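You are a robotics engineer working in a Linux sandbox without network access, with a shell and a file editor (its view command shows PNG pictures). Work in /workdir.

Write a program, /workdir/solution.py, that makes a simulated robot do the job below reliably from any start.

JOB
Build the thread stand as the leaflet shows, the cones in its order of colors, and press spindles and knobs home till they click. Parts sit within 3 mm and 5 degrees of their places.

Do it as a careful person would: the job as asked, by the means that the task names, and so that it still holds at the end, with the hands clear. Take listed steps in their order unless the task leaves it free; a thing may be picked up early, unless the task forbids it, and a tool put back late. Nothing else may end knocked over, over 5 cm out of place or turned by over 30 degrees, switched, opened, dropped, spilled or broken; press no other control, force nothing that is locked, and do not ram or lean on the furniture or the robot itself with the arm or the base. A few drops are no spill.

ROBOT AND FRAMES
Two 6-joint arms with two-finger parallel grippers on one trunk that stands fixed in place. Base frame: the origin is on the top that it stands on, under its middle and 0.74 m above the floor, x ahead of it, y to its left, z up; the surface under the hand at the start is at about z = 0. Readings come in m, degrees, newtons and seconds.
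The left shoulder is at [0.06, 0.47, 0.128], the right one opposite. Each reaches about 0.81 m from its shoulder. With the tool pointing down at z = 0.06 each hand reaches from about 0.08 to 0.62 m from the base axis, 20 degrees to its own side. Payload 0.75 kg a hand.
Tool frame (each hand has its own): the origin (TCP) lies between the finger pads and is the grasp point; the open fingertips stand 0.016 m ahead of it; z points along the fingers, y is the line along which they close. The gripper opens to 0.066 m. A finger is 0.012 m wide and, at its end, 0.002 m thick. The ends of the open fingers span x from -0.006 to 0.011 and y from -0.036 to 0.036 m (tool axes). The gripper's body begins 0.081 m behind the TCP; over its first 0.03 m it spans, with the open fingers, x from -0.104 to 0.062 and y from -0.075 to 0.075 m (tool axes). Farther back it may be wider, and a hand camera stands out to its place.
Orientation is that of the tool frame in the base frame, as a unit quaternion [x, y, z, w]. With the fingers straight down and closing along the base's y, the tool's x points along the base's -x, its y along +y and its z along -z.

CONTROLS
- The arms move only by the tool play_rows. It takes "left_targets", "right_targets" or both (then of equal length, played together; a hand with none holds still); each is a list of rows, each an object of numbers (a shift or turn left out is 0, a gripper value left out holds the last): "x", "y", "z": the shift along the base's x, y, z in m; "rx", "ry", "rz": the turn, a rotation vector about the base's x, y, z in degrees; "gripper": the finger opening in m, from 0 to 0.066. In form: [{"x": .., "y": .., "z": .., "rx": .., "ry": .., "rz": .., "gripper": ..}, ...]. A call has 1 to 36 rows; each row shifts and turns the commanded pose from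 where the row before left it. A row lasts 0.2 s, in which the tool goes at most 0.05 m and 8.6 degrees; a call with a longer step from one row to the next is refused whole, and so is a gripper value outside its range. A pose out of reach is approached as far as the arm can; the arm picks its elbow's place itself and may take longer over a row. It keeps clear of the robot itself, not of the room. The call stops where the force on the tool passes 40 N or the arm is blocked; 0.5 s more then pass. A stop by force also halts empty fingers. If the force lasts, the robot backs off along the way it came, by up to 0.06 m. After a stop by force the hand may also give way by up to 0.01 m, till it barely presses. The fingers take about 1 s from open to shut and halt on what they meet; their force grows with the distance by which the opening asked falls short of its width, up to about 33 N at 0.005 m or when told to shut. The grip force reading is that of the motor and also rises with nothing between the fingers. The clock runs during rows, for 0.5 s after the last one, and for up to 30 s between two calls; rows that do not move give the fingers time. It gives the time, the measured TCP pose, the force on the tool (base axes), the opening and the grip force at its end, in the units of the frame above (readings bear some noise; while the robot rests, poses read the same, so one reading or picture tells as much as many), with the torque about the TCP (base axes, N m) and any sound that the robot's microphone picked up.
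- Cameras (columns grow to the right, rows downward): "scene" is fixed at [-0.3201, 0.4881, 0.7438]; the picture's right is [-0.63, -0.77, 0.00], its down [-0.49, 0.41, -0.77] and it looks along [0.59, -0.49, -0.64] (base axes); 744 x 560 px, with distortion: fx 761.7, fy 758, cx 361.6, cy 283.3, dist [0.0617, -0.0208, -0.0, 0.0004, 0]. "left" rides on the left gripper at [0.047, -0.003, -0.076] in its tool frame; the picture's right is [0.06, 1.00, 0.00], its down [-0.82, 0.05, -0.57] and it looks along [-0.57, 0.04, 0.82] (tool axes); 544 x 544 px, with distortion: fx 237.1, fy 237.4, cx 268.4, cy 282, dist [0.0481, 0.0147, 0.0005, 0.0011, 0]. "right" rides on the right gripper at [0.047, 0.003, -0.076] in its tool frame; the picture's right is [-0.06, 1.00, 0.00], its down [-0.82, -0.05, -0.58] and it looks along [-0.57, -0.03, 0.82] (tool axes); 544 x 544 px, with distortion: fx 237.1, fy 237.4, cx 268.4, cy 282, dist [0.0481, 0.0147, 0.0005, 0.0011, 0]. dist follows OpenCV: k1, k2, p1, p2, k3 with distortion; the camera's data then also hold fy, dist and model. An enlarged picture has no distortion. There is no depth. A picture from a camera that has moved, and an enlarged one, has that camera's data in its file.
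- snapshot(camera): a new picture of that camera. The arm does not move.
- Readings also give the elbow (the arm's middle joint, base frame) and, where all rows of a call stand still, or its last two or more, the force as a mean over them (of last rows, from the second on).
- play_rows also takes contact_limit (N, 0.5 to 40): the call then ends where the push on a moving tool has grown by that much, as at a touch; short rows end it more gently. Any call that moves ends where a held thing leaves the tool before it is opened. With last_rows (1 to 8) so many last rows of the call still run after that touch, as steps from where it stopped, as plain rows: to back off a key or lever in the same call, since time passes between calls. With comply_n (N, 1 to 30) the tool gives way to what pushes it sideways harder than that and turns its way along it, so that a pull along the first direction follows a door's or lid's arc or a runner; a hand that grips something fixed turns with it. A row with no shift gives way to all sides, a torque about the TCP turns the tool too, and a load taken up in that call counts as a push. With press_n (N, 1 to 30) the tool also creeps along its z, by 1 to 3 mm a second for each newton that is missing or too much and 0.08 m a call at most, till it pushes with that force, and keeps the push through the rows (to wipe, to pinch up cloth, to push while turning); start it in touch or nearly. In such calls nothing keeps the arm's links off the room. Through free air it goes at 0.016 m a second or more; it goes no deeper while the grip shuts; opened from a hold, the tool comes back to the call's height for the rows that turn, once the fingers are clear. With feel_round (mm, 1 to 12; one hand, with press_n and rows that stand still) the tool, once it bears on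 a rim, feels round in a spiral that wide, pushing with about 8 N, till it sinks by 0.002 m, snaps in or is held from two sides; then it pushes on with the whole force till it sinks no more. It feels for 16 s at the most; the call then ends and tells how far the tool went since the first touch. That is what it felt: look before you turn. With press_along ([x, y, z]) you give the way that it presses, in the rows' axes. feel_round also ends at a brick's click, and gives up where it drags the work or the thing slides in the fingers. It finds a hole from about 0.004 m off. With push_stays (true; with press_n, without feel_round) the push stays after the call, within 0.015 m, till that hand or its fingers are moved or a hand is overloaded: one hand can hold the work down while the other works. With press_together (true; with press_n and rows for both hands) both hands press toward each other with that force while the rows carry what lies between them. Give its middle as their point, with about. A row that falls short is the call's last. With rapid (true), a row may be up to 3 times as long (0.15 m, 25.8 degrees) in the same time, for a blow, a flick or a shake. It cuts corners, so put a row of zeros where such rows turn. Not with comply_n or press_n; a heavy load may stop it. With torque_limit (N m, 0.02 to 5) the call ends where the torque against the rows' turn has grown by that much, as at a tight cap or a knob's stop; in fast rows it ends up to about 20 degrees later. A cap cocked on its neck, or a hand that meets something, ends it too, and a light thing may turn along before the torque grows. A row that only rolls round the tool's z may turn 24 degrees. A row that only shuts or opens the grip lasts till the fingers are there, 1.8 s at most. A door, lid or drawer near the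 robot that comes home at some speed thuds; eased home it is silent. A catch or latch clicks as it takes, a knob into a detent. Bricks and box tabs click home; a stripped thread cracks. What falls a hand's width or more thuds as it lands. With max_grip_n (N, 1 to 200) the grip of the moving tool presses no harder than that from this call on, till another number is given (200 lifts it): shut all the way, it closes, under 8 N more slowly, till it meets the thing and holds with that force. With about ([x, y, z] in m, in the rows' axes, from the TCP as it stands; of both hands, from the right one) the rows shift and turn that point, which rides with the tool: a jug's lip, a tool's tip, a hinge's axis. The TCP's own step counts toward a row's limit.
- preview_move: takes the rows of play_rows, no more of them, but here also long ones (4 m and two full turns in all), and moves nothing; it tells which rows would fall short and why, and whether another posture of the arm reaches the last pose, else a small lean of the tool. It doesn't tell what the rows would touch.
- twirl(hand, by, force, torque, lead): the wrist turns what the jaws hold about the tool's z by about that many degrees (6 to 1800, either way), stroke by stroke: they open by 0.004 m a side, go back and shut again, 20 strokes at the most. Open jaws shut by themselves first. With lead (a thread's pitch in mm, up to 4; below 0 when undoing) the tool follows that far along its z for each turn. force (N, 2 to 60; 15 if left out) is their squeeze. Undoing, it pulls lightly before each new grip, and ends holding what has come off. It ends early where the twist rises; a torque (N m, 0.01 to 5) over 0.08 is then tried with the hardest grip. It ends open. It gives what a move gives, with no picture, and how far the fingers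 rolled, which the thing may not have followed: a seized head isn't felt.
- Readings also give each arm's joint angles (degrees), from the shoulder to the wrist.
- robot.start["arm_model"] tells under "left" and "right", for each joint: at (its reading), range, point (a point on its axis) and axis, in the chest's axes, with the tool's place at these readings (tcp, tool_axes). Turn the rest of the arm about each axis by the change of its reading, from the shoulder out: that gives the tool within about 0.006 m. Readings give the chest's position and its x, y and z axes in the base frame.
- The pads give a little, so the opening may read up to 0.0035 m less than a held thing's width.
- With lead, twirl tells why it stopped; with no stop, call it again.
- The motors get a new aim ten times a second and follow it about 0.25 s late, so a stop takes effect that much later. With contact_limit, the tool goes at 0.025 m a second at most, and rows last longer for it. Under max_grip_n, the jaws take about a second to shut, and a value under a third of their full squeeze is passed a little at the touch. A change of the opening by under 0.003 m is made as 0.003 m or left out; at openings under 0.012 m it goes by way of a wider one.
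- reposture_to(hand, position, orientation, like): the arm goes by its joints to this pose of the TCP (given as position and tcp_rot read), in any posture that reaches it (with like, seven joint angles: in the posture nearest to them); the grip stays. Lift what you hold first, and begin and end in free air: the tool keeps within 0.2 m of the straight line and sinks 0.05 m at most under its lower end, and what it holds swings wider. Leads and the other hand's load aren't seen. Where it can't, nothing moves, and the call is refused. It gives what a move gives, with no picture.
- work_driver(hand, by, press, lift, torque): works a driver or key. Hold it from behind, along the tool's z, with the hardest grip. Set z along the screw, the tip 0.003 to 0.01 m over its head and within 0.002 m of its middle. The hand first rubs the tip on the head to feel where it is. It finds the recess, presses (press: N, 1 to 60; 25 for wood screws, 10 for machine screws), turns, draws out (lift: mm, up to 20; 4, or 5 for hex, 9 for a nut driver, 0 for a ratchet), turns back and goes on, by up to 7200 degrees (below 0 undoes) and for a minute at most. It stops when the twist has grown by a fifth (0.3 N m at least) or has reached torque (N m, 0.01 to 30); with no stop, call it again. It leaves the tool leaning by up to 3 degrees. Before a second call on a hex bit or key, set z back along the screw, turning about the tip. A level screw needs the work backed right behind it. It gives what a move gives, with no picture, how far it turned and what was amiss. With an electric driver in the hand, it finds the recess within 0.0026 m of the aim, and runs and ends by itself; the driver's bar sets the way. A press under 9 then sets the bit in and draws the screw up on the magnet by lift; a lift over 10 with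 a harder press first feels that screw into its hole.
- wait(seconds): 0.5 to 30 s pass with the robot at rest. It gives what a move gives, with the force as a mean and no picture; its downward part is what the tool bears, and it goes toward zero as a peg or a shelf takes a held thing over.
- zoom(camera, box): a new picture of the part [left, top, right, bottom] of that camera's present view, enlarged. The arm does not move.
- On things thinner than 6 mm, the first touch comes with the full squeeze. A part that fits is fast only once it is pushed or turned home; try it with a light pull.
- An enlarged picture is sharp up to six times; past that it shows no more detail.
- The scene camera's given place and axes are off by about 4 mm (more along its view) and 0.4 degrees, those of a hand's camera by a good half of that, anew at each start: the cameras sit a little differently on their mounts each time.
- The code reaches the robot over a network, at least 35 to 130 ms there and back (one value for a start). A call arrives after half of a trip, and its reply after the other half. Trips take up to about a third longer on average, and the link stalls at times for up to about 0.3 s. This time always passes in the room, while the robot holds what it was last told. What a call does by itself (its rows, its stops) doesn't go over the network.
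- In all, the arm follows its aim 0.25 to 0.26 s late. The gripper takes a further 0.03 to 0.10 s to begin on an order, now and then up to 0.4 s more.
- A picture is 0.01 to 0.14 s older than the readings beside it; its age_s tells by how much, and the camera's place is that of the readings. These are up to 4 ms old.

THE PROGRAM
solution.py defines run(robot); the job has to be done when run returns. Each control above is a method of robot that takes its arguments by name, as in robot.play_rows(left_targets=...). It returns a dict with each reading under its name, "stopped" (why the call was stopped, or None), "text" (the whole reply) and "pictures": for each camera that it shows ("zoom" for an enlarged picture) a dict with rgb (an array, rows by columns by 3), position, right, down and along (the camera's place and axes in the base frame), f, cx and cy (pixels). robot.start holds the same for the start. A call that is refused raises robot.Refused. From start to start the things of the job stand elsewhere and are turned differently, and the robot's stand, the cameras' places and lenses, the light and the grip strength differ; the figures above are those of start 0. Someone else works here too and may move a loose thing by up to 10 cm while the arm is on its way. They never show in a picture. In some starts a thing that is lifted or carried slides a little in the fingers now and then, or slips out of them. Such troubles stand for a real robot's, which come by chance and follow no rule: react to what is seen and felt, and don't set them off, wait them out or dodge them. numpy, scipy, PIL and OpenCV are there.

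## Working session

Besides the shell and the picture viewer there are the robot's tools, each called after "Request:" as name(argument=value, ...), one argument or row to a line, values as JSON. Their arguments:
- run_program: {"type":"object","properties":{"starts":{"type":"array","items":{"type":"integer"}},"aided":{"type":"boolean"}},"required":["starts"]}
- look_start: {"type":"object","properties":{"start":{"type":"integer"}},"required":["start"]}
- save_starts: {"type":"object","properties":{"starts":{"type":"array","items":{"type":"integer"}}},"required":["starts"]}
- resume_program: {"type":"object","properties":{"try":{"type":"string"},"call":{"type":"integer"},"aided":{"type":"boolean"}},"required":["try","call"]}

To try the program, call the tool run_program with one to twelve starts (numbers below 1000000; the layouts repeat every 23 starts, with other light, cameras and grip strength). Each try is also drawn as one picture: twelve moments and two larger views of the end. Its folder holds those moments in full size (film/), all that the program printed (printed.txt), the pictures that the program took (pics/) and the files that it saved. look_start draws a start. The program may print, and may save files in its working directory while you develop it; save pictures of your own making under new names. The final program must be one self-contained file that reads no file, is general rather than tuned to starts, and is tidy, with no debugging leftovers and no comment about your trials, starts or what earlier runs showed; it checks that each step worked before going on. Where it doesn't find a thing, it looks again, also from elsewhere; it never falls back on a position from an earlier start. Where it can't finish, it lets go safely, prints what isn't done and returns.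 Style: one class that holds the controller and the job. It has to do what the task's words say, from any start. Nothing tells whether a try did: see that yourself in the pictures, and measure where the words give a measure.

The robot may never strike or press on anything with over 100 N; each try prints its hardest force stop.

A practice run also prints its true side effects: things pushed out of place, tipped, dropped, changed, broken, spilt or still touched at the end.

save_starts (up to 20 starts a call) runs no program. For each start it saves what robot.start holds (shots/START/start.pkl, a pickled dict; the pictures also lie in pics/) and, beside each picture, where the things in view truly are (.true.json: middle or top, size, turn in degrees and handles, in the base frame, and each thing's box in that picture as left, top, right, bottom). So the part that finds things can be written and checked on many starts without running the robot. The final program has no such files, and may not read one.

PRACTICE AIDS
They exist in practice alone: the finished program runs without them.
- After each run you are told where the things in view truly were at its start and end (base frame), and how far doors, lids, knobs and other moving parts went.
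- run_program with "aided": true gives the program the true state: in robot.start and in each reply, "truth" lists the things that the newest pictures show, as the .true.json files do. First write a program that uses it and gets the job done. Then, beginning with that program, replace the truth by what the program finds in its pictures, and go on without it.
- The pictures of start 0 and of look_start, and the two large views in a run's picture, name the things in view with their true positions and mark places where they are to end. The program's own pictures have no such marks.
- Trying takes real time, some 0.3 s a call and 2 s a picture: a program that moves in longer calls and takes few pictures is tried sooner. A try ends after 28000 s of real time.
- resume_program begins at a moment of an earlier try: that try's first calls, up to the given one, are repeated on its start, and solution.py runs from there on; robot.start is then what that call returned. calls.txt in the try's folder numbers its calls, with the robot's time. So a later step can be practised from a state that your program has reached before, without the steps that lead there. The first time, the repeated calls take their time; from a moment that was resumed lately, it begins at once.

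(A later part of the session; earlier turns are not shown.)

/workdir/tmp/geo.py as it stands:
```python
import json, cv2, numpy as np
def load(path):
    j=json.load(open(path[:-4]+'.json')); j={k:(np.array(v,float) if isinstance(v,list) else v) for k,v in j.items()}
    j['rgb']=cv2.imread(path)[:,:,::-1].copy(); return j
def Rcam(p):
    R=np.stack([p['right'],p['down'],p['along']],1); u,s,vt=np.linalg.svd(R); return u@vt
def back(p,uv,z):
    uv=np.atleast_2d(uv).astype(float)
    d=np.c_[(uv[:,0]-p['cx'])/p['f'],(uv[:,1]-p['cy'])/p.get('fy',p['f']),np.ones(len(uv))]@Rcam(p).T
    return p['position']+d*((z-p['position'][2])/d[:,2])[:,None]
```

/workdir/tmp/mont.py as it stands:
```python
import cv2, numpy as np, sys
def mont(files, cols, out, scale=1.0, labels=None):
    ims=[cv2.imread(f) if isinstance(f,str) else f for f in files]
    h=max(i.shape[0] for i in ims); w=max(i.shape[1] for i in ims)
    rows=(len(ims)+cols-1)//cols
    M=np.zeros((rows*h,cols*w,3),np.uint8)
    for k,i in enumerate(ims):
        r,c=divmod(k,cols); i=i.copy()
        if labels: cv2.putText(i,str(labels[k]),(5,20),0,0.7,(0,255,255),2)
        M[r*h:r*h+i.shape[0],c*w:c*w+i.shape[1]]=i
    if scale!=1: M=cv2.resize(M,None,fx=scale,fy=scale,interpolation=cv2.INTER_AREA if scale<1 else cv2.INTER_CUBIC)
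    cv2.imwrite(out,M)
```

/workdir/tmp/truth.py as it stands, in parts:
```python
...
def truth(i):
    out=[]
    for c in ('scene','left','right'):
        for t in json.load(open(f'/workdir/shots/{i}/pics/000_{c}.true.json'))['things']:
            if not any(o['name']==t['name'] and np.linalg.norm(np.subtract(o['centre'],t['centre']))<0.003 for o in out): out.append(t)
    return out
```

```bash
cd /workdir; ls runs; head -56 runs/005_start2/printed.txt | cut -c1-150; ls runs/005_start2
```

```text
003_start2
004_start5
005_start2
005_start21
[0.2674 0.1221 0.1401] t 6.0 [0.2682, 0.1218, 0.1445] F [0.3, -0.5, 3.7] M [0.14, 0.03, -0.15] w 0.066 0.1 None {}
[0.2568 0.1475 0.1586] t 9.2 [0.2577, 0.1468, 0.1529] F [5.4, -8.2, 1.1] M [0.1, 0.12, 0.11] w 0.066 0.0 None {}
[0.2964 0.0396 0.1531] t 12.3 [0.2963, 0.0429, 0.1529] F [-6.0, 12.2, -3.6] M [-0.1, -0.06, -0.1] w 0.066 0.0 None {}
[0.2604 0.0088 0.1582] t 15.6 [0.2604, 0.0056, 0.1497] F [6.2, -14.2, 1.6] M [0.07, 0.07, 0.13] w 0.066 0.0 None {}
[0.293  0.0402 0.1494] t 17.4 [0.2887, 0.0418, 0.1568] F [-6.4, 11.5, -3.6] M [-0.16, 0.0, -0.1] w 0.066 0.1 None {}
[0.2679 0.0052 0.1736] t 19.1 [0.2734, 0.0042, 0.1666] F [5.9, -12.0, 1.6] M [0.12, 0.04, 0.11] w 0.066 0.0 None {}
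[0.283  0.1025 0.1715] t 21.0 [0.28, 0.0999, 0.1759] F [6.1, -9.4, 1.3] M [-0.07, -0.14, -0.17] w 0.066 0.0 None {}
[0.2671 0.0842 0.1827] t 23.2 [0.2673, 0.0851, 0.1841] F [3.4, -8.7, 2.7] M [0.15, 0.05, 0.05] w 0.066 0.1 None {}
[0.288  0.0894 0.1434] t 26.5 [0.2856, 0.0922, 0.1468] F [-6.3, 9.5, -3.4] M [-0.04, -0.14, -0.17] w 0.066 0.1 None {}
[0.2158 0.153  0.1903] t 29.4 [0.221, 0.1499, 0.1922] F [4.3, -7.4, 3.0] M [0.14, 0.01, 0.14] w 0.066 0.1 None {}
[ 0.2398 -0.025   0.1748] t 32.2 [0.2394, -0.0217, 0.1714] F [-5.3, 15.9, -4.1] M [-0.06, -0.11, -0.12] w 0.066 0.0 None {}
[0.2241 0.0784 0.1926] t 35.3 [0.221, 0.0729, 0.1919] F [3.2, -9.6, 2.5] M [0.17, 0.02, 0.12] w 0.066 0.0 None {}
[0.2089 0.0667 0.1943] t 38.6 [0.2072, 0.0715, 0.1979] F [-3.5, 9.3, -4.9] M [-0.05, -0.1, -0.12] w 0.066 0.0 None {}
[0.2852 0.0311 0.1838] t 41.8 [0.2862, 0.03, 0.1842] F [-0.8, 0.4, 1.6] M [0.17, 0.06, 0.1] w 0.066 0.1 None {}
[0.2135 0.0971 0.1415] t 44.3 [0.2178, 0.0968, 0.1466] F [1.2, -0.9, 2.8] M [-0.1, -0.13, -0.12] w 0.066 0.1 None {}
[0.289  0.0177 0.1577] t 46.8 [0.2836, 0.0204, 0.1495] F [-5.6, 10.6, -2.6] M [0.12, 0.07, 0.14] w 0.066 0.1 None {}
step 0 1 t 50.3 [0.2765, 0.0582, 0.1458] F [2.2, -4.7, -1.6] M [-0.08, -0.02, -0.09] w 0.066 0.0 None {}
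step 0 1 t 51.1 [0.2775, 0.0587, 0.1457] F [2.4, -4.9, -1.1] M [-0.09, -0.04, -0.02] w 0.066 0.0 None {}
step 0 1 t 52.2 [0.2776, 0.0592, 0.1459] F [-1.9, 3.8, -4.0] M [-0.11, -0.03, -0.03] w 0.066 0.1 None {}
step 0 1 t 53.1 [0.2786, 0.0593, 0.1469] F [-2.2, 2.9, -3.7] M [-0.04, 0.01, 0.01] w 0.066 0.0 None {}
step 0 1 t 54.0 [0.2796, 0.0599, 0.147] F [-3.2, 5.2, -4.5] M [-0.09, -0.04, 0.07] w 0.066 0.0 None {}
step 0 1 t 54.9 [0.2807, 0.0602, 0.1473] F [-4.2, 6.3, -3.7] M [-0.15, -0.06, 0.07] w 0.066 0.1 None {}
step 0 -1 t 55.7 [0.2808, 0.0601, 0.1475] F [-4.1, 4.7, -2.7] M [-0.09, -0.09, 0.08] w 0.066 0.0 None {}
step 0 -1 t 56.6 [0.2809, 0.0601, 0.1477] F [-0.9, 0.8, -2.4] M [-0.14, -0.03, 0.1] w 0.066 0.0 None {}
step 0 -1 t 57.4 [0.281, 0.06, 0.1478] F [0.4, -0.6, -1.5] M [-0.11, -0.03, -0.01] w 0.066 0.0 None {}
step 0 -1 t 58.3 [0.281, 0.0599, 0.148] F [3.8, -8.8, 1.9] M [0.12, 0.07, 0.01] w 0.066 0.0 None {}
step 0 -1 t 59.2 [0.2809, 0.06, 0.1476] F [6.3, -8.3, 2.1] M [0.13, 0.09, -0.02] w 0.066 0.0 None {}
step 0 -1 t 60.0 [0.2807, 0.0603, 0.1466] F [7.4, -11.3, 1.3] M [0.1, 0.07, -0.1] w 0.066 0.1 None {}
step 1 1 t 60.9 [0.2804, 0.0608, 0.1463] F [7.1, -10.8, 2.2] M [0.1, 0.09, -0.09] w 0.066 0.0 None {}
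step 1 1 t 61.8 [0.2798, 0.0614, 0.1463] F [6.9, -11.9, 2.2] M [0.11, 0.05, -0.05] w 0.066 0.0 None {}
step 1 1 t 62.6 [0.2794, 0.062, 0.1468] F [6.4, -12.5, 1.5] M [0.09, 0.07, -0.06] w 0.066 0.0 None {}
step 1 1 t 63.5 [0.279, 0.0632, 0.1458] F [7.5, -12.4, 0.9] M [0.1, 0.08, -0.03] w 0.066 0.1 None {}
step 1 1 t 64.3 [0.2785, 0.0638, 0.1461] F [6.7, -12.9, 1.2] M [0.09, 0.08, 0.0] w 0.066 0.0 None {}
step 1 1 t 65.2 [0.2782, 0.0644, 0.1464] F [5.8, -11.2, 1.7] M [0.07, 0.08, -0.03] w 0.066 0.1 None {}
step 1 -1 t 66.1 [0.2783, 0.0643, 0.1465] F [5.4, -9.6, 0.7] M [0.09, 0.05, -0.03] w 0.066 0.1 None {}
step 1 -1 t 66.9 [0.2782, 0.0643, 0.1465] F [0.5, 0.0, -2.3] M [-0.04, -0.06, -0.03] w 0.066 0.1 None {}
step 1 -1 t 67.8 [0.2782, 0.0643, 0.1466] F [0.9, -0.6, -2.4] M [-0.07, 0.01, -0.09] w 0.066 0.0 None {}
step 1 -1 t 68.7 [0.2782, 0.0642, 0.1473] F [-3.2, 6.6, -3.1] M [-0.17, -0.05, -0.06] w 0.066 0.0 None {}
step 1 -1 t 69.5 [0.2782, 0.0641, 0.1475] F [-3.4, 6.5, -5.3] M [-0.13, -0.06, -0.08] w 0.066 0.0 None {}
step 1 -1 t 70.4 [0.2784, 0.0632, 0.1492] F [-2.8, 7.7, -3.7] M [-0.12, -0.01, -0.09] w 0.066 0.0 None {}
step 2 1 t 71.2 [0.2789, 0.0626, 0.1513] F [-3.7, 9.6, -3.1] M [-0.13, -0.07, -0.13] w 0.066 0.0 None {}
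step 2 1 t 72.1 [0.2786, 0.0623, 0.1524] F [-2.9, 9.8, -3.9] M [-0.09, -0.04, -0.13] w 0.066 0.1 None {}
step 2 1 t 73.0 [0.2784, 0.0626, 0.1525] F [-3.3, 7.9, -4.2] M [-0.13, -0.04, -0.13] w 0.066 0.0 None {}
step 2 1 t 73.8 [0.278, 0.0624, 0.1526] F [-3.6, 7.9, -4.0] M [-0.11, -0.08, -0.1] w 0.066 0.2 None {}
step 2 1 t 74.7 [0.2782, 0.0623, 0.1543] F [-4.2, 8.3, -3.5] M [-0.14, -0.01, -0.06] w 0.066 0.1 None {}
step 2 1 t 75.6 [0.2779, 0.0627, 0.1547] F [-3.9, 8.7, -4.0] M [-0.11, -0.05, -0.12] w 0.066 0.0 None {}
step 2 -1 t 76.4 [0.278, 0.0621, 0.1554] F [-3.6, 8.6, -3.5] M [-0.09, -0.06, -0.13] w 0.066 0.0 None {}
step 2 -1 t 77.3 [0.2781, 0.0617, 0.1555] F [-0.1, 2.0, -0.5] M [0.11, 0.07, -0.11] w 0.066 0.1 None {}
step 2 -1 t 78.2 [0.2784, 0.0613, 0.1555] F [-1.0, 2.9, 0.5] M [0.12, 0.08, -0.08] w 0.066 0.1 None {}
step 2 -1 t 79.0 [0.2787, 0.0607, 0.1554] F [0.6, 1.2, 1.7] M [0.1, 0.07, -0.07] w 0.066 0.1 None {}
step 2 -1 t 79.9 [0.2789, 0.0599, 0.1552] F [2.3, -2.4, 2.3] M [0.13, 0.06, -0.11] w 0.066 0.1 None {}
step 2 -1 t 80.7 [0.2791, 0.0594, 0.155] F [2.1, -2.9, 3.2] M [0.15, 0.04, -0.04] w 0.066 0.1 None {}
[0.2565 0.0108 0.1743] t 86.4 [0.2559, 0.0101, 0.1703] F [-6.0, -13.3, -4.6] M [0.05, -0.12, 0.09] w 0.066 0.1 None {}
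[ 0.2845 -0.1042  0.1907] t 89.0 [0.2846, -0.0996, 0.1903] F [4.2, 8.5, 1.2] M [-0.09, 0.02, -0.07] w 0.066 0.2 None {}
[ 0.247  -0.0767  0.1437] t 90.7 [0.2503, -0.0822, 0.148] F [-3.5, -9.6, -3.2] M [0.03, -0.09, 0.14] w 0.066 0.1 None {}
[ 0.2368 -0.0326  0.148 ] t 92.8 [0.2373, -0.0305, 0.1414] F [4.3, 8.0, -0.4] M [-0.08, -0.01, -0.07] w 0.066 0.2 None {}
calls.txt
film
film.png
log.pkl
pics
printed.txt
solution.py
```

```bash
cd /workdir; cat > tmp/kin.py <<'E'
import numpy as np
from scipy.spatial.transform import Rotation as Rot
SH={'left':np.array([.06,.47,.128]),'right':np.array([.06,-.47,.128])}
L1=np.hypot(.3,.05955); A1=np.arctan2(.05955,.3); L2=.3; L3=.1997
def Rz(a): c,s=np.cos(a),np.sin(a); return np.array([[c,-s,0],[s,c,0],[0,0,1.]])
def Ry(a): c,s=np.cos(a),np.sin(a); return np.array([[c,0,s],[0,1,0],[-s,0,c]])
def fk(h,q,full=False):
    """q: az, shoulder, elbow, roll, pitch, roll2 (rad), own sign convention"""
    R0=Rz(q[0]); e=SH[h]+R0@Ry(q[1]+A1)@[0,0,L1]; R2=R0@Ry(q[1]+q[2]); w=e+R2@[0,0,L2]
    R3=R2@Rz(q[3]); R4=R3@Ry(q[4]); R=R4@Rz(q[5]); p=w+R[:,2]*L3
    if full: return p,R,[SH[h],SH[h],e,w,w,w],[np.array([0,0,1.]),R0[:,1],R0[:,1],R2[:,2],R3[:,1],R[:,2]]
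    return p,R
def ik(h,p,R):
    w=p-R[:,2]*L3-SH[h]; az=np.arctan2(w[1],w[0]); r=np.hypot(w[0],w[1]); D=np.linalg.norm(w)
    c=(D*D-L1*L1-L2*L2)/(2*L1*L2)
    if abs(c)>1: return None
    b=np.arccos(c); a=np.arctan2(r,w[2])-np.arctan2(L2*np.sin(b),L1+L2*np.cos(b))
    q1=a-A1; q2=b+A1; M=(Rz(az)@Ry(q1+q2)).T@R
    q4=np.arccos(np.clip(M[2,2],-1,1)); q3=np.arctan2(M[1,2],M[0,2]); q5=np.arctan2(M[2,1],-M[2,0])
    return np.array([az,q1,q2,q3,q4,q5])
E
python3 - <<'E'
import sys,pickle; sys.path.insert(0,'/workdir/tmp')
from kin import *
np.set_printoptions(precision=2,suppress=True,linewidth=200)
for st in (2,21):
  log=pickle.load(open(f'/workdir/runs/005_start{st}/log.pkl','rb')); s0=pickle.load(open(f'/workdir/shots/{st}/start.pkl','rb'))
  for h in ('left','right'):
    p=np.array(s0[h+'_position']); R=Rot.from_quat(s0[h+'_tcp_rot']).as_matrix(); qprev=ik(h,p,R); k=0; out=[]
    for e in log:
        if e['tag']=='pic' or e['hand']!=h: continue
        for r in e['rows']:
            p=p+[r.get(a,0) for a in 'xyz']; R=Rot.from_rotvec([r.get(a,0) for a in ('rx','ry','rz')],degrees=True).as_matrix()@R
        qc=ik(h,p,R); q=ik(h,np.array(e[h+'_position']),Rot.from_quat(e[h+'_tcp_rot']).as_matrix())
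        qr=np.array(e[h+'_joint angles'])[[0,1,3,4,5,6]]
        _,_,pts,ax=fk(h,q,True); P=np.array(e[h+'_position']); F=np.array(e[h+'_ft_force']); M=np.array(e[h+'_moment'])
        tau=np.array([a@(np.cross(P-o,F)+M) for o,a in zip(pts,ax)])
        if k<2: print(h,np.degrees(q),qr)
        if st==2 and h=='left' and (k<8 or 17<k<42): print(e['tag'],'dq',np.degrees(q-qprev),'err',np.degrees(qc-q),'tau',tau)
        out.append(np.r_[np.degrees(q-qprev),np.degrees(qc-q),tau]); qprev=q; k+=1
    out=np.array(out)
    for j in range(6):
        m=out[:,j]>2; n=out[:,j]<-2; A=np.polyfit(out[:,6+j],out[:,12+j],1)
        print(st,h,j,'up %.2f+-%.2f down %.2f+-%.2f  tau/deg %.2f zero at %.2f res %.3f'%(out[m,6+j].mean(),out[m,6+j].std(),out[n,6+j].mean(),out[n,6+j].std(),A[0],-A[1]/A[0],np.std(out[:,12+j]-np.polyval(A,out[:,6+j]))))
E
```

```text
left [-53.76   7.35  76.72   0.46  96.16 -53.26] [53.7  7.5 76.6 -0.4 96.3 53.1]
go dq [-41.04   8.84  -7.21   0.49  -2.56 -40.76] err [ 0.17  0.45 -0.76 -0.46  0.07 -0.34] tau [0.32 1.35 3.7  0.13 1.94 0.13]
left [-56.24  10.19  93.22  -6.03  76.18 -90.64] [56.2 10.2 93.2  6.1 76.3 90.5]
go dq [ -2.48   2.84  16.5   -6.49 -19.98 -37.38] err [ 0.49  0.45  0.19 -1.3  -0.77  0.33] tau [-0.15 -1.36 -1.11  0.    0.03  0.14]
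go dq [-1.99 -4.22  3.83  5.42  1.9  92.13] err [-0.38 -0.31 -0.02  0.43 -0.36  0.54] tau [ 0.23 -0.02 -2.79 -0.03 -1.81 -0.11]
go dq [ -0.75  22.57 -33.42  -4.44  11.95 -82.55] err [ 0.14  0.21 -0.74 -1.11 -0.35  0.29] tau [0.22 1.3  3.78 0.3  2.57 0.11]
go dq [-6.77 -2.05  4.01  2.73 -9.74 89.55] err [-0.18 -0.67 -0.92  0.23  0.49  0.58] tau [ 0.16 -0.38 -3.83 -0.1  -3.02 -0.14]
go dq [  3.46  -0.4   -0.91   3.31   6.77 -42.02] err [ 0.36  0.82 -1.99 -0.26  0.87 -0.43] tau [-0.21  1.23  3.76 -0.15  2.49  0.1 ]
go dq [ -3.38  -6.99  10.86  -0.16 -21.23  28.7 ] err [-0.22 -0.58 -0.92 -0.05  0.49  0.45] tau [ 0.3  -0.18 -3.46  0.09 -2.51 -0.1 ]
go dq [  6.32  -4.15   2.61  -0.64  19.92 -33.92] err [ 0.54 -0.4  -0.59 -0.71  0.42 -0.22] tau [ 0.02 -0.15 -3.05  0.19 -2.36  0.17]
by dq [ 0.06 -0.02  0.01  0.05  0.11 -0.17] err [ 0.73 -0.69 -0.25 -0.58 -0.43 -0.01] tau [-0.2   0.76 -0.83 -0.05 -1.13  0.09]
by dq [ 0.14  0.01  0.01  0.   -0.02  0.02] err [ 0.7  -0.6  -0.42 -0.58 -0.36  0.08] tau [-0.1   0.51 -1.06 -0.03 -1.19  0.02]
by dq [ 0.02 -0.01 -0.01  0.05  0.13  0.01] err [ 0.79 -0.48 -0.56 -0.64 -0.43  0.17] tau [ 0.02  1.67  2.06 -0.03  0.71  0.03]
by dq [ 0.14 -0.02 -0.16 -0.05  0.08  0.03] err [ 0.76 -0.36 -0.55 -0.58 -0.45  0.25] tau [-0.26  1.62  1.89 -0.17  0.67 -0.01]
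by dq [ 0.14 -0.02  0.01  0.    0.01  0.03] err [ 0.73 -0.25 -0.72 -0.59 -0.41  0.33] tau [-0.1   1.88  2.64 -0.13  1.1  -0.07]
by dq [ 0.14  0.05 -0.13  0.    0.08 -0.09] err [ 0.7  -0.19 -0.74 -0.59 -0.43  0.53] tau [-0.26  1.42  2.68 -0.2   1.33 -0.07]
by dq [ 0.01  0.02 -0.08  0.    0.05  0.01] err [ 0.59 -0.32 -0.51 -0.59 -0.54  0.41] tau [-0.56  1.02  2.08 -0.28  1.08 -0.08]
by dq [ 0.01  0.01 -0.05  0.    0.04  0.01] err [ 0.47 -0.42 -0.3  -0.59 -0.64  0.29] tau [-0.09  0.96  0.83 -0.15  0.08 -0.1 ]
by dq [ 0.01  0.03 -0.06  0.    0.03  0.01] err [ 0.36 -0.55 -0.09 -0.59 -0.73  0.18] tau [ 0.02  0.6   0.16 -0.02 -0.26  0.01]
by dq [-0.03 -0.1   0.12  0.05 -0.17 -0.03] err [ 0.27 -0.55 -0.05 -0.63 -0.61  0.1 ] tau [-0.38 -0.56 -2.64 -0.14 -1.76 -0.01]
by dq [-0.01 -0.02  0.11  0.   -0.09 -0.01] err [ 0.17 -0.63 -0.   -0.63 -0.58  0.  ] tau [ 0.73 -0.62 -2.86  0.34 -1.89  0.02]
by dq [ 0.02  0.06  0.1  -0.05 -0.    0.02] err [ 0.05 -0.79  0.06 -0.59 -0.63 -0.13] tau [ 0.44 -0.23 -3.41  0.27 -2.56  0.1 ]
by dq [-0.03 -0.04  0.12  0.05  0.02 -0.03] err [ 0.13 -0.93  0.22 -0.64 -0.75 -0.04] tau [ 0.43 -0.66 -3.53  0.25 -2.43  0.09]
by dq [-0.03 -0.17  0.27 -0.   -0.1  -0.03] err [ 0.22 -0.95  0.24 -0.64 -0.76  0.05] tau [ 0.15 -0.65 -3.75  0.15 -2.61  0.05]
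by dq [-0.01 -0.16  0.16 -0.    0.   -0.01] err [ 0.29 -0.97  0.37 -0.64 -0.87  0.12] tau [-0.19 -0.32 -3.63 -0.02 -2.68  0.06]
by dq [ 0.02 -0.24  0.56  0.   -0.33  0.13] err [ 0.32 -0.92  0.1  -0.64 -0.64  0.04] tau [ 0.31 -0.03 -3.56  0.17 -2.76  0.03]
by dq [-0.02 -0.17  0.2  -0.   -0.04 -0.02] err [ 0.4  -0.94  0.18 -0.64 -0.71  0.12] tau [-0.1  -0.17 -3.68 -0.02 -2.78  0.  ]
by dq [ 0.   -0.15  0.17  0.   -0.03  0.  ] err [ 0.45 -0.97  0.29 -0.64 -0.78  0.18] tau [-0.12 -0.45 -3.39 -0.03 -2.41  0.03]
by dq [ 0.01  0.03 -0.06  0.    0.03  0.01] err [ 0.39 -0.81  0.06 -0.64 -0.72  0.11] tau [ 0.07 -0.02 -2.71  0.08 -2.09  0.03]
by dq [-0.01 -0.01  0.02 -0.   -0.01 -0.01] err [ 0.34 -0.62 -0.24 -0.64 -0.61  0.07] tau [ 0.17  1.    0.55  0.11 -0.12  0.03]
by dq [ 0.   -0.   -0.02 -0.    0.02  0.  ] err [ 0.29 -0.43 -0.51 -0.64 -0.52  0.01] tau [ 0.14  1.07  0.42  0.06 -0.26  0.09]
by dq [-0.01  0.   -0.14 -0.    0.14 -0.  ] err [ 0.23 -0.25 -0.66 -0.64 -0.55 -0.04] tau [ 0.08  1.11  2.46 -0.    1.27  0.06]
by dq [ 0.02 -0.06  0.05 -0.05 -0.09  0.02] err [ 0.16 -0.01 -1.   -0.59 -0.35 -0.12] tau [-0.04  2.16  3.14 -0.03  1.29  0.08]
by dq [-0.05  0.03 -0.38  0.05  0.19 -0.05] err [ 0.15  0.15 -0.92 -0.63 -0.44 -0.13] tau [0.45 1.43 2.88 0.16 1.49 0.09]
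2 left 0 up 0.44+-0.26 down 0.17+-0.37  tau/deg -0.57 zero at 0.44 res 0.237
2 left 1 up 0.22+-0.31 down -0.51+-0.18  tau/deg 0.49 zero at -1.15 res 0.907
2 left 2 up -0.04+-0.58 down -0.54+-0.51  tau/deg -3.29 zero at -0.29 res 2.119
2 left 3 up -0.23+-0.57 down -0.43+-0.63  tau/deg -0.17 zero at -0.31 res 0.144
2 left 4 up -0.36+-0.61 down -0.16+-0.46  tau/deg -0.03 zero at -4.96 res 1.773
2 left 5 up 0.41+-0.21 down -0.06+-0.31  tau/deg -0.26 zero at 0.24 res 0.061
right [ 32.64 -24.48 102.52   0.34 101.2   32.71] [ 32.6 -24.5 102.5   0.5 101.3  32.6]
right [53.33  7.47 77.1  -0.35 95.89 52.95] [53.3  7.5 77.  -0.3 96.  52.8]
2 right 0 up 0.25+-0.44 down 0.18+-0.33  tau/deg -0.32 zero at 0.08 res 0.401
2 right 1 up 0.79+-0.31 down -0.57+-0.49  tau/deg 0.62 zero at -0.85 res 0.413
2 right 2 up 1.25+-0.36 down -0.74+-0.57  tau/deg -2.47 zero at 0.47 res 1.237
2 right 3 up -0.50+-0.93 down -0.30+-0.96  tau/deg -0.15 zero at -0.70 res 0.206
2 right 4 up -0.00+-0.28 down -1.42+-0.53  tau/deg 2.23 zero at -0.88 res 0.849
2 right 5 up 0.51+-0.23 down 0.88+-0.55  tau/deg 0.04 zero at 0.99 res 0.091
left [-52.59   8.08  75.61   0.39  96.44 -52.32] [52.5  8.1 75.6 -0.3 96.5 52.3]
left [-55.78  11.77  90.55  -5.78  76.85 -90.79] [55.7 11.8 90.5  5.8 76.9 90.6]
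21 left 0 up 0.57+-0.29 down -0.14+-0.32  tau/deg -0.46 zero at 0.39 res 0.320
21 left 1 up 0.67+-0.25 down -0.30+-0.38  tau/deg 0.96 zero at -0.04 res 0.787
21 left 2 up 0.02+-0.39 down -1.23+-0.50  tau/deg -3.40 zero at -0.86 res 1.757
21 left 3 up 0.10+-0.59 down -0.74+-0.83  tau/deg -0.13 zero at -0.05 res 0.159
21 left 4 up 0.21+-0.42 down -0.21+-0.39  tau/deg 2.05 zero at 0.11 res 1.754
21 left 5 up 0.17+-0.29 down 0.15+-0.39  tau/deg -0.04 zero at 1.40 res 0.072
right [ 31.82 -24.8  102.84   0.54 101.08  32.27] [ 31.9 -24.8 102.9   0.5 101.1  32.3]
right [52.38  8.85 75.16 -0.01 96.57 52.15] [52.4  8.9 75.1  0.1 96.5 52.1]
21 right 0 up 0.46+-0.44 down 0.07+-0.33  tau/deg -0.33 zero at 0.60 res 0.207
21 right 1 up 0.83+-0.32 down -0.48+-0.52  tau/deg 0.54 zero at -0.97 res 0.565
21 right 2 up 1.09+-0.28 down -0.63+-0.60  tau/deg -2.64 zero at 0.36 res 1.287
21 right 3 up -0.52+-0.69 down -1.01+-0.77  tau/deg -0.08 zero at -0.55 res 0.132
21 right 4 up -0.18+-0.40 down -1.12+-0.80  tau/deg 1.86 zero at -0.84 res 1.266
21 right 5 up 0.24+-0.28 down 0.32+-0.54  tau/deg -0.02 zero at -0.23 res 0.100
```

```bash
cd /workdir; ls runs/005_start2/pics | head -8; python3 -c "
import sys,glob; sys.path.insert(0,'tmp')
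from mont import *
f=sorted(glob.glob('runs/005_start2/pics/*left.png'))
mont([f[i] for i in (1,2,3,4,10,17)],3,'tmp/a.png')
"
```

```text
000_left.json
000_left.png
000_right.json
000_right.png
000_scene.json
000_scene.png
005_left.json
005_left.png
```

View /workdir/tmp/a.png

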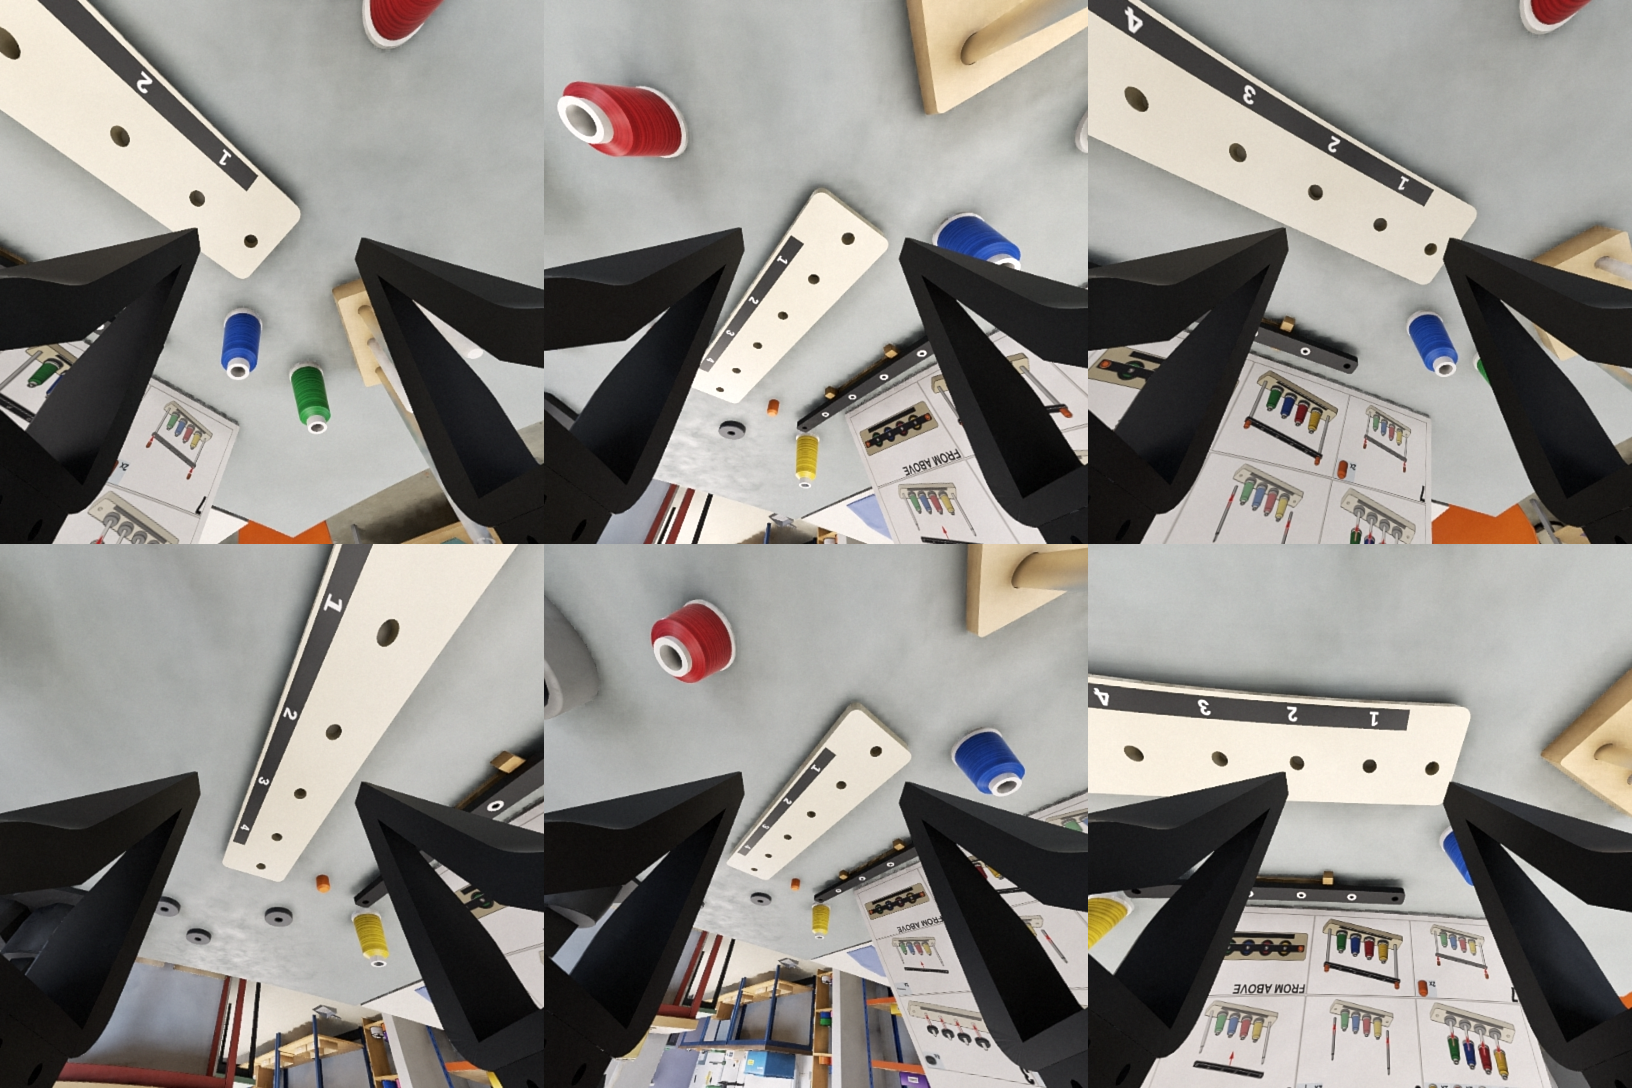

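```bash
cd /workdir; cat >> tmp/geo.py <<'E'
from scipy.spatial.transform import Rotation as Rot
from scipy.optimize import least_squares
def proj(p,X,R=None,t=None):
    R=Rcam(p) if R is None else R; t=p['position'] if t is None else t
    c=(np.atleast_2d(X)-t)@R; z=np.maximum(c[:,2],1e-4); x=c[:,0]/z; y=c[:,1]/z
    if 'dist' in p:
        k1,k2,p1,p2,k3=p['dist']; r2=np.minimum(x*x+y*y,4); g=1+k1*r2+k2*r2*r2
        x,y=x*g+2*p1*x*y+p2*(r2+2*x*x),y*g+p1*(r2+2*y*y)+2*p2*x*y
    return np.c_[p['f']*x+p['cx'],p.get('fy',p['f'])*y+p['cy']]
def rays(p,uv):
    uv=np.atleast_2d(uv).astype(float)
    K=np.array([[p['f'],0,p['cx']],[0,p.get('fy',p['f']),p['cy']],[0,0,1]])
    n=cv2.undistortPointsIter(uv[:,None],K,p.get('dist',np.zeros(5)),None,None,(3,30,1e-8))[:,0]
    return np.c_[n,np.ones(len(n))]
def back2(p,uv,z,R=None,t=None):
    R=Rcam(p) if R is None else R; t=p['position'] if t is None else t
    d=rays(p,uv)@R.T; return t+d*((z-t[2])/d[:,2])[:,None]
def edges(g,uv,n,w,pol,step=0.5):
    s=np.arange(-w-1,w+1+1e-6,step); P=uv[:,None]+n[:,None]*s[None,:,None]
    v=cv2.remap(g,P[...,0].astype(np.float32),P[...,1].astype(np.float32),cv2.INTER_CUBIC,borderMode=cv2.BORDER_REPLICATE)
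    d=(v[:,2:]-v[:,:-2]); d=np.where(pol[:,None]==0,abs(d),d*pol[:,None]); k=np.clip(d.argmax(1),1,d.shape[1]-2); i=np.arange(len(k))
    a,b,c=d[i,k-1],d[i,k],d[i,k+1]; o=np.clip(0.5*(a-c)/np.minimum(a-2*b+c,-1e-6),-1,1)
    return s[k+1]+o*step,b
def ortho(p,o,ex,ey,xr,yr,res,R=None,t=None):
    xs=np.arange(xr[0],xr[1],res); ys=np.arange(yr[0],yr[1],res)
    X=o+xs[None,:,None]*ex+ys[:,None,None]*ey; uv=proj(p,X.reshape(-1,3),R,t).reshape(len(ys),len(xs),2).astype(np.float32)
    return cv2.remap(p['rgb'],uv[...,0],uv[...,1],cv2.INTER_CUBIC)
E
python3 - <<'E'
import sys; sys.path.insert(0,'/workdir/tmp')
from geo import *
p=load('/workdir/runs/003_start2/pics/008_zoom.png')
a=np.array([0.30024811,0.12522148,0.021]); b=np.array([0.30839875,-0.17094377,0.021]); o=(a+b)/2; ex=(b-a)/np.linalg.norm(b-a); ey=np.cross([0,0,1],ex)
I=ortho(p,o,ex,ey,(-.18,.18),(-.06,.05),0.00025); cv2.imwrite('/workdir/tmp/a.png',I[::-1,:,::-1])
g=I.mean(2)
def ed(v,x0):
    d=np.gradient(v); 
    return [(round(x0+k*0.25,2),int(d[k])) for k in range(1,len(d)-1) if abs(d[k])>2.5 and abs(d[k])>=abs(d[k-1]) and abs(d[k])>abs(d[k+1])]
print(ed(g[:,700:740].mean(1),-60)); print(ed(g[:,300:330].mean(1),-60)); print(ed(g[150:200].mean(0),-180)); print(ed(g[85:90].mean(0),-180))
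E
```

```text
[(-59.0, -2), (-57.5, -5), (-56.75, 23), (-56.0, -4), (-55.0, 3), (-48.75, -10), (-48.0, 58), (-47.25, -12), (-45.5, 19), (-44.75, -92), (-44.0, 18), (-30.5, -16), (-29.75, 90), (-29.0, -20), (35.25, 10), (36.0, -48), (36.75, 10)]
[(-59.5, -2), (-58.5, -2), (-57.5, -6), (-56.75, 27), (-56.0, -4), (-49.25, 2), (-48.75, -10), (-48.0, 62), (-47.25, -13), (-45.5, 20), (-44.75, -97), (-44.0, 21), (-30.5, -16), (-29.75, 90), (-29.0, -18), (-4.0, -6), (-3.0, -7), (-2.0, -3), (1.5, 3), (3.5, 4), (35.25, 9), (36.0, -45), (36.75, 9)]
[(-177.0, -2), (-175.25, -2), (-174.5, -4), (-173.75, 10), (-172.75, 2), (-168.25, 67), (-167.5, -13), (167.5, 10), (168.25, -47), (169.0, 10)]
[(-179.0, -2), (-175.5, -3), (-174.5, -3), (-174.0, 8), (-172.0, 3), (-170.25, 2), (-169.0, -10), (-168.25, 67), (-167.5, -9), (-120.25, -96), (-119.5, 25), (-119.0, -5), (-93.75, 95), (-91.5, -93), (-34.0, -6), (-32.75, 51), (-30.0, -42), (-28.25, 3), (-24.5, -2), (13.0, 2), (27.25, -5), (27.75, 6), (29.25, 10), (29.75, -18), (30.5, 15), (32.5, 66), (34.5, -85), (35.25, 16), (89.0, -9), (90.0, 82), (90.75, -16), (91.75, -27), (93.0, 13), (93.5, -9), (94.0, 37), (94.75, -9), (95.25, 12), (96.0, -43), (97.25, -57), (98.0, 16), (118.75, 3), (119.5, -16), (120.25, 85), (121.0, -18), (121.75, 2), (153.5, 2), (167.5, 9), (168.25, -48), (169.0, 12)]
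```

View /workdir/tmp/a.png

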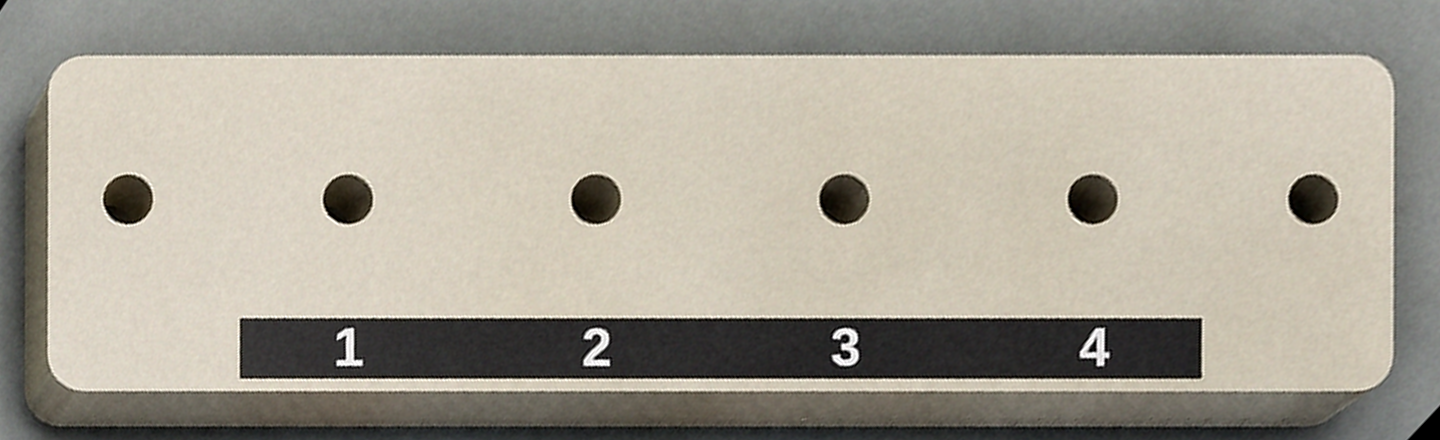

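```bash
cd /workdir; cat > tmp/basefit.py <<'E'
from geo import *
HX=np.array([-148,-93,-31,31,93,148])*1e-3
def base_model():
    P=[];N=[]
    def seg(a,b,n,pol_dir,z=0):
        for s in np.linspace(0,1,n): P.append([*(np.array(a)*(1-s)+np.array(b)*s),z]); N.append([*pol_dir,0])
    # N points from dark to bright
    seg((-.158,.036),(.158,.036),50,(0,-1)); seg((-.158,-.048),(.158,-.048),50,(0,1))
    seg((-.168,-.038),(-.168,.026),16,(1,0)); seg((.168,-.038),(.168,.026),16,(-1,0))
    seg((-.118,-.03),(.118,-.03),50,(0,1),.0003); seg((-.118,-.045),(.118,-.045),30,(0,-1),.0003)
    seg((-.12,-.043),(-.12,-.032),5,(-1,0),.0003); seg((.12,-.043),(.12,-.032),5,(1,0),.0003)
    for x in HX:
        for a in np.arange(16)*np.pi/8: P.append([x+.0062*np.cos(a),.0062*np.sin(a),0]); N.append([np.cos(a),np.sin(a),0])
    return np.array(P),np.array(N)
BP,BN=base_model()
def fit_cam(p,Rb,tb,dbg=None):
    g=p['rgb'].astype(np.float32).mean(2); R0=Rcam(p); t0=p['position']
    X=BP@Rb.T+tb; N=BN@Rb.T; T=np.cross([0,0,1],N)
    H=np.c_[HX,0*HX,0*HX]@Rb.T+tb
    cl=cv2.morphologyEx(g,cv2.MORPH_CLOSE,cv2.getStructuringElement(2,(31,31)))
    n,l,st,c=cv2.connectedComponentsWithStats(((g<cl*0.65)&(cl>0.7*np.percentile(g,97))).astype(np.uint8))
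    B=np.array([c[i] for i in range(1,n) if 15<st[i,4]<700 and st[i,4]>0.6*st[i,2]*st[i,3]])
    best=(1e9,None)
    rb=rays(p,B); rb/=np.linalg.norm(rb,axis=1)[:,None]; rh=(H-t0)@R0; rh/=np.linalg.norm(rh,axis=1)[:,None]
    for i in range(len(rb)):
      for j in range(6):
        if rb[i]@rh[j]<np.cos(np.radians(9)): continue
        for k in range(len(rb)):
          for m in range(j+1,6):
            if k==i or rb[k]@rh[m]<np.cos(np.radians(9)) or abs(np.arccos(rb[i]@rb[k])/np.arccos(rh[j]@rh[m])-1)>0.15: continue
            r=Rot.align_vectors(rh[[j,m]],rb[[i,k]])[0]
            if r.magnitude()>0.2: continue
            e=np.linalg.norm(r.apply(rb)[:,None]-rh[None],axis=2).min(0); s=np.minimum(e,0.04).sum()+0.05*r.magnitude()
            if s<best[0]: best=(s,r)
    if best[1] is None: return None
    x=np.r_[best[1].as_rotvec(),0,0,0]
    pose=lambda x:(R0@Rot.from_rotvec(x[:3]).as_matrix(),t0+x[3:])
    dark=cv2.dilate((cv2.GaussianBlur(g,(0,0),1)<0.17*np.percentile(g,97)).astype(np.uint8),np.ones((7,7)))
    for w in (8,6,4,2,1.5,1.5):
        R,t=pose(x); uv=proj(p,X,R,t); tg=proj(p,X+T*1e-4,R,t)-uv; nn=np.c_[-tg[:,1],tg[:,0]]; nn/=np.linalg.norm(nn,axis=1)[:,None]
        nn*=np.sign(((proj(p,X+N*1e-4,R,t)-uv)*nn).sum(1))[:,None]
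        ok=(uv>6).all(1)&(uv<np.array(g.shape[::-1])-7).all(1)
        o,s=edges(g,uv,nn,w,np.ones(len(uv))); ok&=s>6
        tgt=uv+nn*o[:,None]
        f=lambda x:np.r_[((proj(p,X[ok],*pose(x))-tgt[ok])*nn[ok]).sum(1),x[3:]/0.02]
        r=least_squares(f,x,loss='cauchy',f_scale=max(0.25,w/6),x_scale=0.01); x=r.x
    res=r.fun[:-3]
    if dbg:
        I=cv2.resize(p['rgb'][:,:,::-1],None,fx=2,fy=2,interpolation=cv2.INTER_CUBIC)
        for u,e in zip(tgt[ok],res): cv2.circle(I,(int(u[0]*2+1),int(u[1]*2+1)),2,(0,255,0) if abs(e)<0.3 else (0,0,255),-1)
        cv2.imwrite(dbg,I)
    return (*pose(x),(abs(res)<0.5).sum(),np.median(abs(res)))
E
cat > tmp/an1.py <<'E'
import sys,pickle,glob; sys.path.insert(0,'/workdir/tmp')
from basefit import *; from kin import *
np.set_printoptions(precision=2,suppress=True,linewidth=200)
for run in sys.argv[1:]:
    log=pickle.load(open(run+'/log.pkl','rb')); pics=[e for e in log if e['tag']=='pic']; st=int(run.split('start')[1])%23
    from truth import truth
    b=[t for t in truth(st) if t['name']=='thread stand base'][0]; Rb=Rz(np.radians(b['yaw'])); tb=np.array([*b['centre'][:2],0.021])+Rb@[0,.006,0]
    files=sorted(glob.glob(run+'/pics/*.png'))[3:]; out=[]
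    for k,(e,f) in enumerate(zip(pics,files)):
        p=load(f); r=fit_cam(p,Rb,tb,'/workdir/tmp/a.png' if k==3 else None)
        if r is None: continue
        R,t,n,med=r; h=e['cam']; R0=Rcam(p); dR=R@R0.T; P=np.array(e[h+'_position']); Pt=t+dR@(P-p['position'])
        out.append(dict(h=h,R=R,t=t,R0=R0,t0=p['position'],n=n,med=med,e=e,k=k))
        if run==sys.argv[1] and (k<8 or 16<k<36 or k>62): print(k,h,n,'%.2f'%med,'rot',Rot.from_matrix(dR).as_rotvec(degrees=True),'cam',(t-p['position'])*1e3,'tcp',(Pt-P)*1e3,e[h+'_joint angles'])
    pickle.dump(out,open(run+'/fits.pkl','wb'))
E
time python3 tmp/an1.py runs/005_start2 runs/005_start21
```

```text
0 left 168 0.12 rot [-0.33  2.92  2.14] cam [ 7.81 -0.55  0.4 ] tcp [ 2.74 -0.02 -1.12] [56.2, 10.2, 0.0, 93.2, 6.1, 76.3, 90.5]
1 left 287 0.15 rot [-0.18  2.73  2.29] cam [-1.8   0.36 -1.46] tcp [-3.98  1.01 -2.41] [58.2, 6.0, 0.0, 97.1, 0.7, 78.1, -1.6]
2 left 251 0.12 rot [-0.16  2.96  1.74] cam [ 7.36 -0.11  0.68] tcp [ 2.58  0.64 -1.05] [59.0, 28.5, 0.0, 63.7, 5.0, 90.0, 81.0]
3 left 247 0.15 rot [0.29 3.07 1.96] cam [-0.38  2.06 -0.57] tcp [-2.46  2.92 -1.6 ] [65.8, 26.6, 0.0, 67.5, 2.3, 80.4, -8.6]
4 left 222 0.15 rot [-0.09  2.71  1.89] cam [ 1.62 -0.38 -0.26] tcp [-1.39  0.88 -2.21] [62.3, 26.2, 0.0, 66.6, -1.0, 87.3, 33.6]
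5 left 217 0.14 rot [0.18 3.26 2.14] cam [-0.37  0.54 -0.65] tcp [-1.6   1.96 -2.71] [65.7, 19.1, 0.0, 77.6, -0.9, 65.8, 4.8]
6 left 195 0.15 rot [-0.11  2.87  1.98] cam [ 2.31 -1.69  0.21] tcp [-1.17 -0.38 -1.88] [59.4, 15.0, 0.0, 80.1, -0.2, 85.8, 38.8]
7 left 279 0.15 rot [-0.22  3.22  2.02] cam [-1.92  0.84 -1.34] tcp [-2.34  1.5  -2.45] [58.8, 1.0, 0.0, 100.6, 7.8, 55.5, -15.3]
17 left 237 0.13 rot [-0.04  2.55  2.08] cam [ 3.56 -1.    0.01] tcp [-0.03  0.59 -2.01] [62.9, 23.1, 0.0, 73.6, -1.4, 84.8, 61.8]
18 left 240 0.14 rot [-0.09  2.53  2.05] cam [ 3.42 -1.24 -0.45] tcp [-0.16  0.26 -2.46] [62.7, 23.1, 0.0, 73.6, -1.4, 84.8, 61.8]
19 left 242 0.13 rot [-0.11  2.53  2.05] cam [ 3.46 -1.   -0.12] tcp [-0.11  0.47 -2.13] [62.7, 23.1, 0.0, 73.6, -1.4, 84.9, 61.8]
20 left 234 0.12 rot [-0.06  2.63  2.04] cam [ 3.87 -1.05  0.15] tcp [ 0.17  0.48 -1.94] [62.6, 23.1, 0.0, 73.5, -1.4, 85.0, 61.8]
21 left 230 0.16 rot [-0.07  2.59  2.04] cam [ 3.81 -1.15 -0.2 ] tcp [ 0.15  0.37 -2.25] [62.4, 23.1, 0.0, 73.5, -1.4, 85.0, 61.8]
22 left 220 0.14 rot [-0.09  2.66  2.03] cam [ 3.91 -1.21  0.03] tcp [ 0.17  0.27 -2.08] [62.3, 23.1, 0.0, 73.4, -1.4, 85.0, 61.8]
23 left 223 0.15 rot [-0.06  2.62  2.05] cam [ 3.72 -1.42  0.02] tcp [ 0.03  0.12 -2.06] [62.3, 23.1, 0.0, 73.4, -1.4, 85.0, 61.8]
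24 left 223 0.17 rot [-0.05  2.56  2.05] cam [ 3.59 -1.48 -0.12] tcp [-0.02  0.08 -2.15] [62.3, 23.1, 0.0, 73.3, -1.4, 85.0, 61.8]
25 left 222 0.15 rot [-0.05  2.54  2.05] cam [ 3.43 -1.38 -0.05] tcp [-0.16  0.18 -2.07] [62.3, 23.1, 0.0, 73.3, -1.4, 85.0, 61.8]
26 left 224 0.14 rot [-0.08  2.63  2.04] cam [ 3.8  -1.12 -0.06] tcp [ 0.11  0.39 -2.15] [62.3, 23.0, 0.0, 73.3, -1.4, 84.9, 61.8]
27 left 223 0.16 rot [-0.1   2.58  2.04] cam [ 3.62 -0.99 -0.11] tcp [-0.02  0.5  -2.16] [62.3, 23.0, 0.0, 73.4, -1.4, 84.9, 61.8]
28 left 222 0.14 rot [-0.07  2.65  2.03] cam [ 3.87 -1.11  0.1 ] tcp [ 0.15  0.41 -2.  ] [62.3, 23.0, 0.0, 73.6, -1.4, 84.8, 61.8]
29 left 228 0.13 rot [-0.05  2.59  2.06] cam [ 3.63 -1.21  0.  ] tcp [-0.02  0.34 -2.05] [62.3, 23.0, 0.0, 73.7, -1.4, 84.7, 61.8]
30 left 226 0.15 rot [-0.11  2.55  2.03] cam [ 3.6  -0.76 -0.08] tcp [-0.   0.7 -2.1] [62.3, 22.8, 0.0, 74.0, -1.4, 84.7, 61.8]
31 left 234 0.14 rot [-0.1   2.61  2.05] cam [ 4.   -1.01 -0.03] tcp [ 0.32  0.48 -2.12] [62.3, 22.6, 0.0, 74.2, -1.4, 84.6, 61.8]
32 left 235 0.12 rot [-0.03  2.61  2.08] cam [ 3.93 -1.33  0.16] tcp [ 0.24  0.3  -1.92] [62.3, 22.4, 0.0, 74.7, -1.4, 84.4, 61.8]
33 left 235 0.14 rot [-0.1   2.66  2.05] cam [ 4.08 -0.93  0.05] tcp [ 0.33  0.56 -2.07] [62.3, 22.3, 0.0, 74.9, -1.4, 84.4, 61.8]
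34 left 234 0.14 rot [-0.08  2.6   2.07] cam [ 3.9  -1.01 -0.07] tcp [ 0.21  0.51 -2.14] [62.3, 22.1, 0.0, 75.0, -1.4, 84.4, 61.8]
35 left 234 0.14 rot [-0.04  2.57  2.08] cam [ 3.77 -1.17 -0.03] tcp [ 0.13  0.43 -2.07] [62.3, 22.1, 0.0, 75.1, -1.4, 84.3, 61.8]
63 right 296 0.12 rot [-0.69  1.39 -1.2 ] cam [ 6.   -2.18 -1.78] tcp [ 3.99 -3.89 -2.6 ] [59.7, 35.1, 0.0, 46.6, 5.6, 103.1, 57.5]
64 right 225 0.10 rot [-0.18  1.47 -1.59] cam [ 0.75 -0.51 -1.9 ] tcp [ 0.13 -1.31 -2.58] [54.0, 19.5, 0.0, 79.3, 2.2, 79.6, -11.0]
65 right 261 0.09 rot [-0.75  1.25 -1.38] cam [ 6.19 -3.98 -2.41] tcp [ 4.02 -5.93 -2.99] [62.9, 35.6, 0.0, 49.7, -0.5, 96.5, 84.0]
66 right 315 0.08 rot [ 0.01  2.05 -1.6 ] cam [ 1.86  1.31 -1.48] tcp [ 1.3   0.47 -2.56] [51.6, -15.0, 0.0, 117.0, 4.6, 64.1, -11.7]
67 right 282 0.08 rot [-0.86  1.2  -1.46] cam [ 5.97 -3.46 -2.65] tcp [ 3.79 -5.6  -3.13] [66.5, 21.1, 0.0, 67.8, -1.0, 92.6, 90.0]
68 right 248 0.09 rot [-0.28  2.15 -1.61] cam [ 3.75  0.03 -1.27] tcp [ 2.64 -1.15 -2.65] [58.0, 12.4, 0.0, 85.5, 1.4, 73.0, -0.9]
69 right 236 0.14 rot [-0.54  1.41 -1.7 ] cam [ 5.72 -2.43 -1.72] tcp [ 3.78 -4.54 -2.85] [60.2, 13.9, 0.0, 85.7, -1.8, 80.5, 60.1]
real	0m12.841s
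user	0m12.182s
sys	0m0.389s
```

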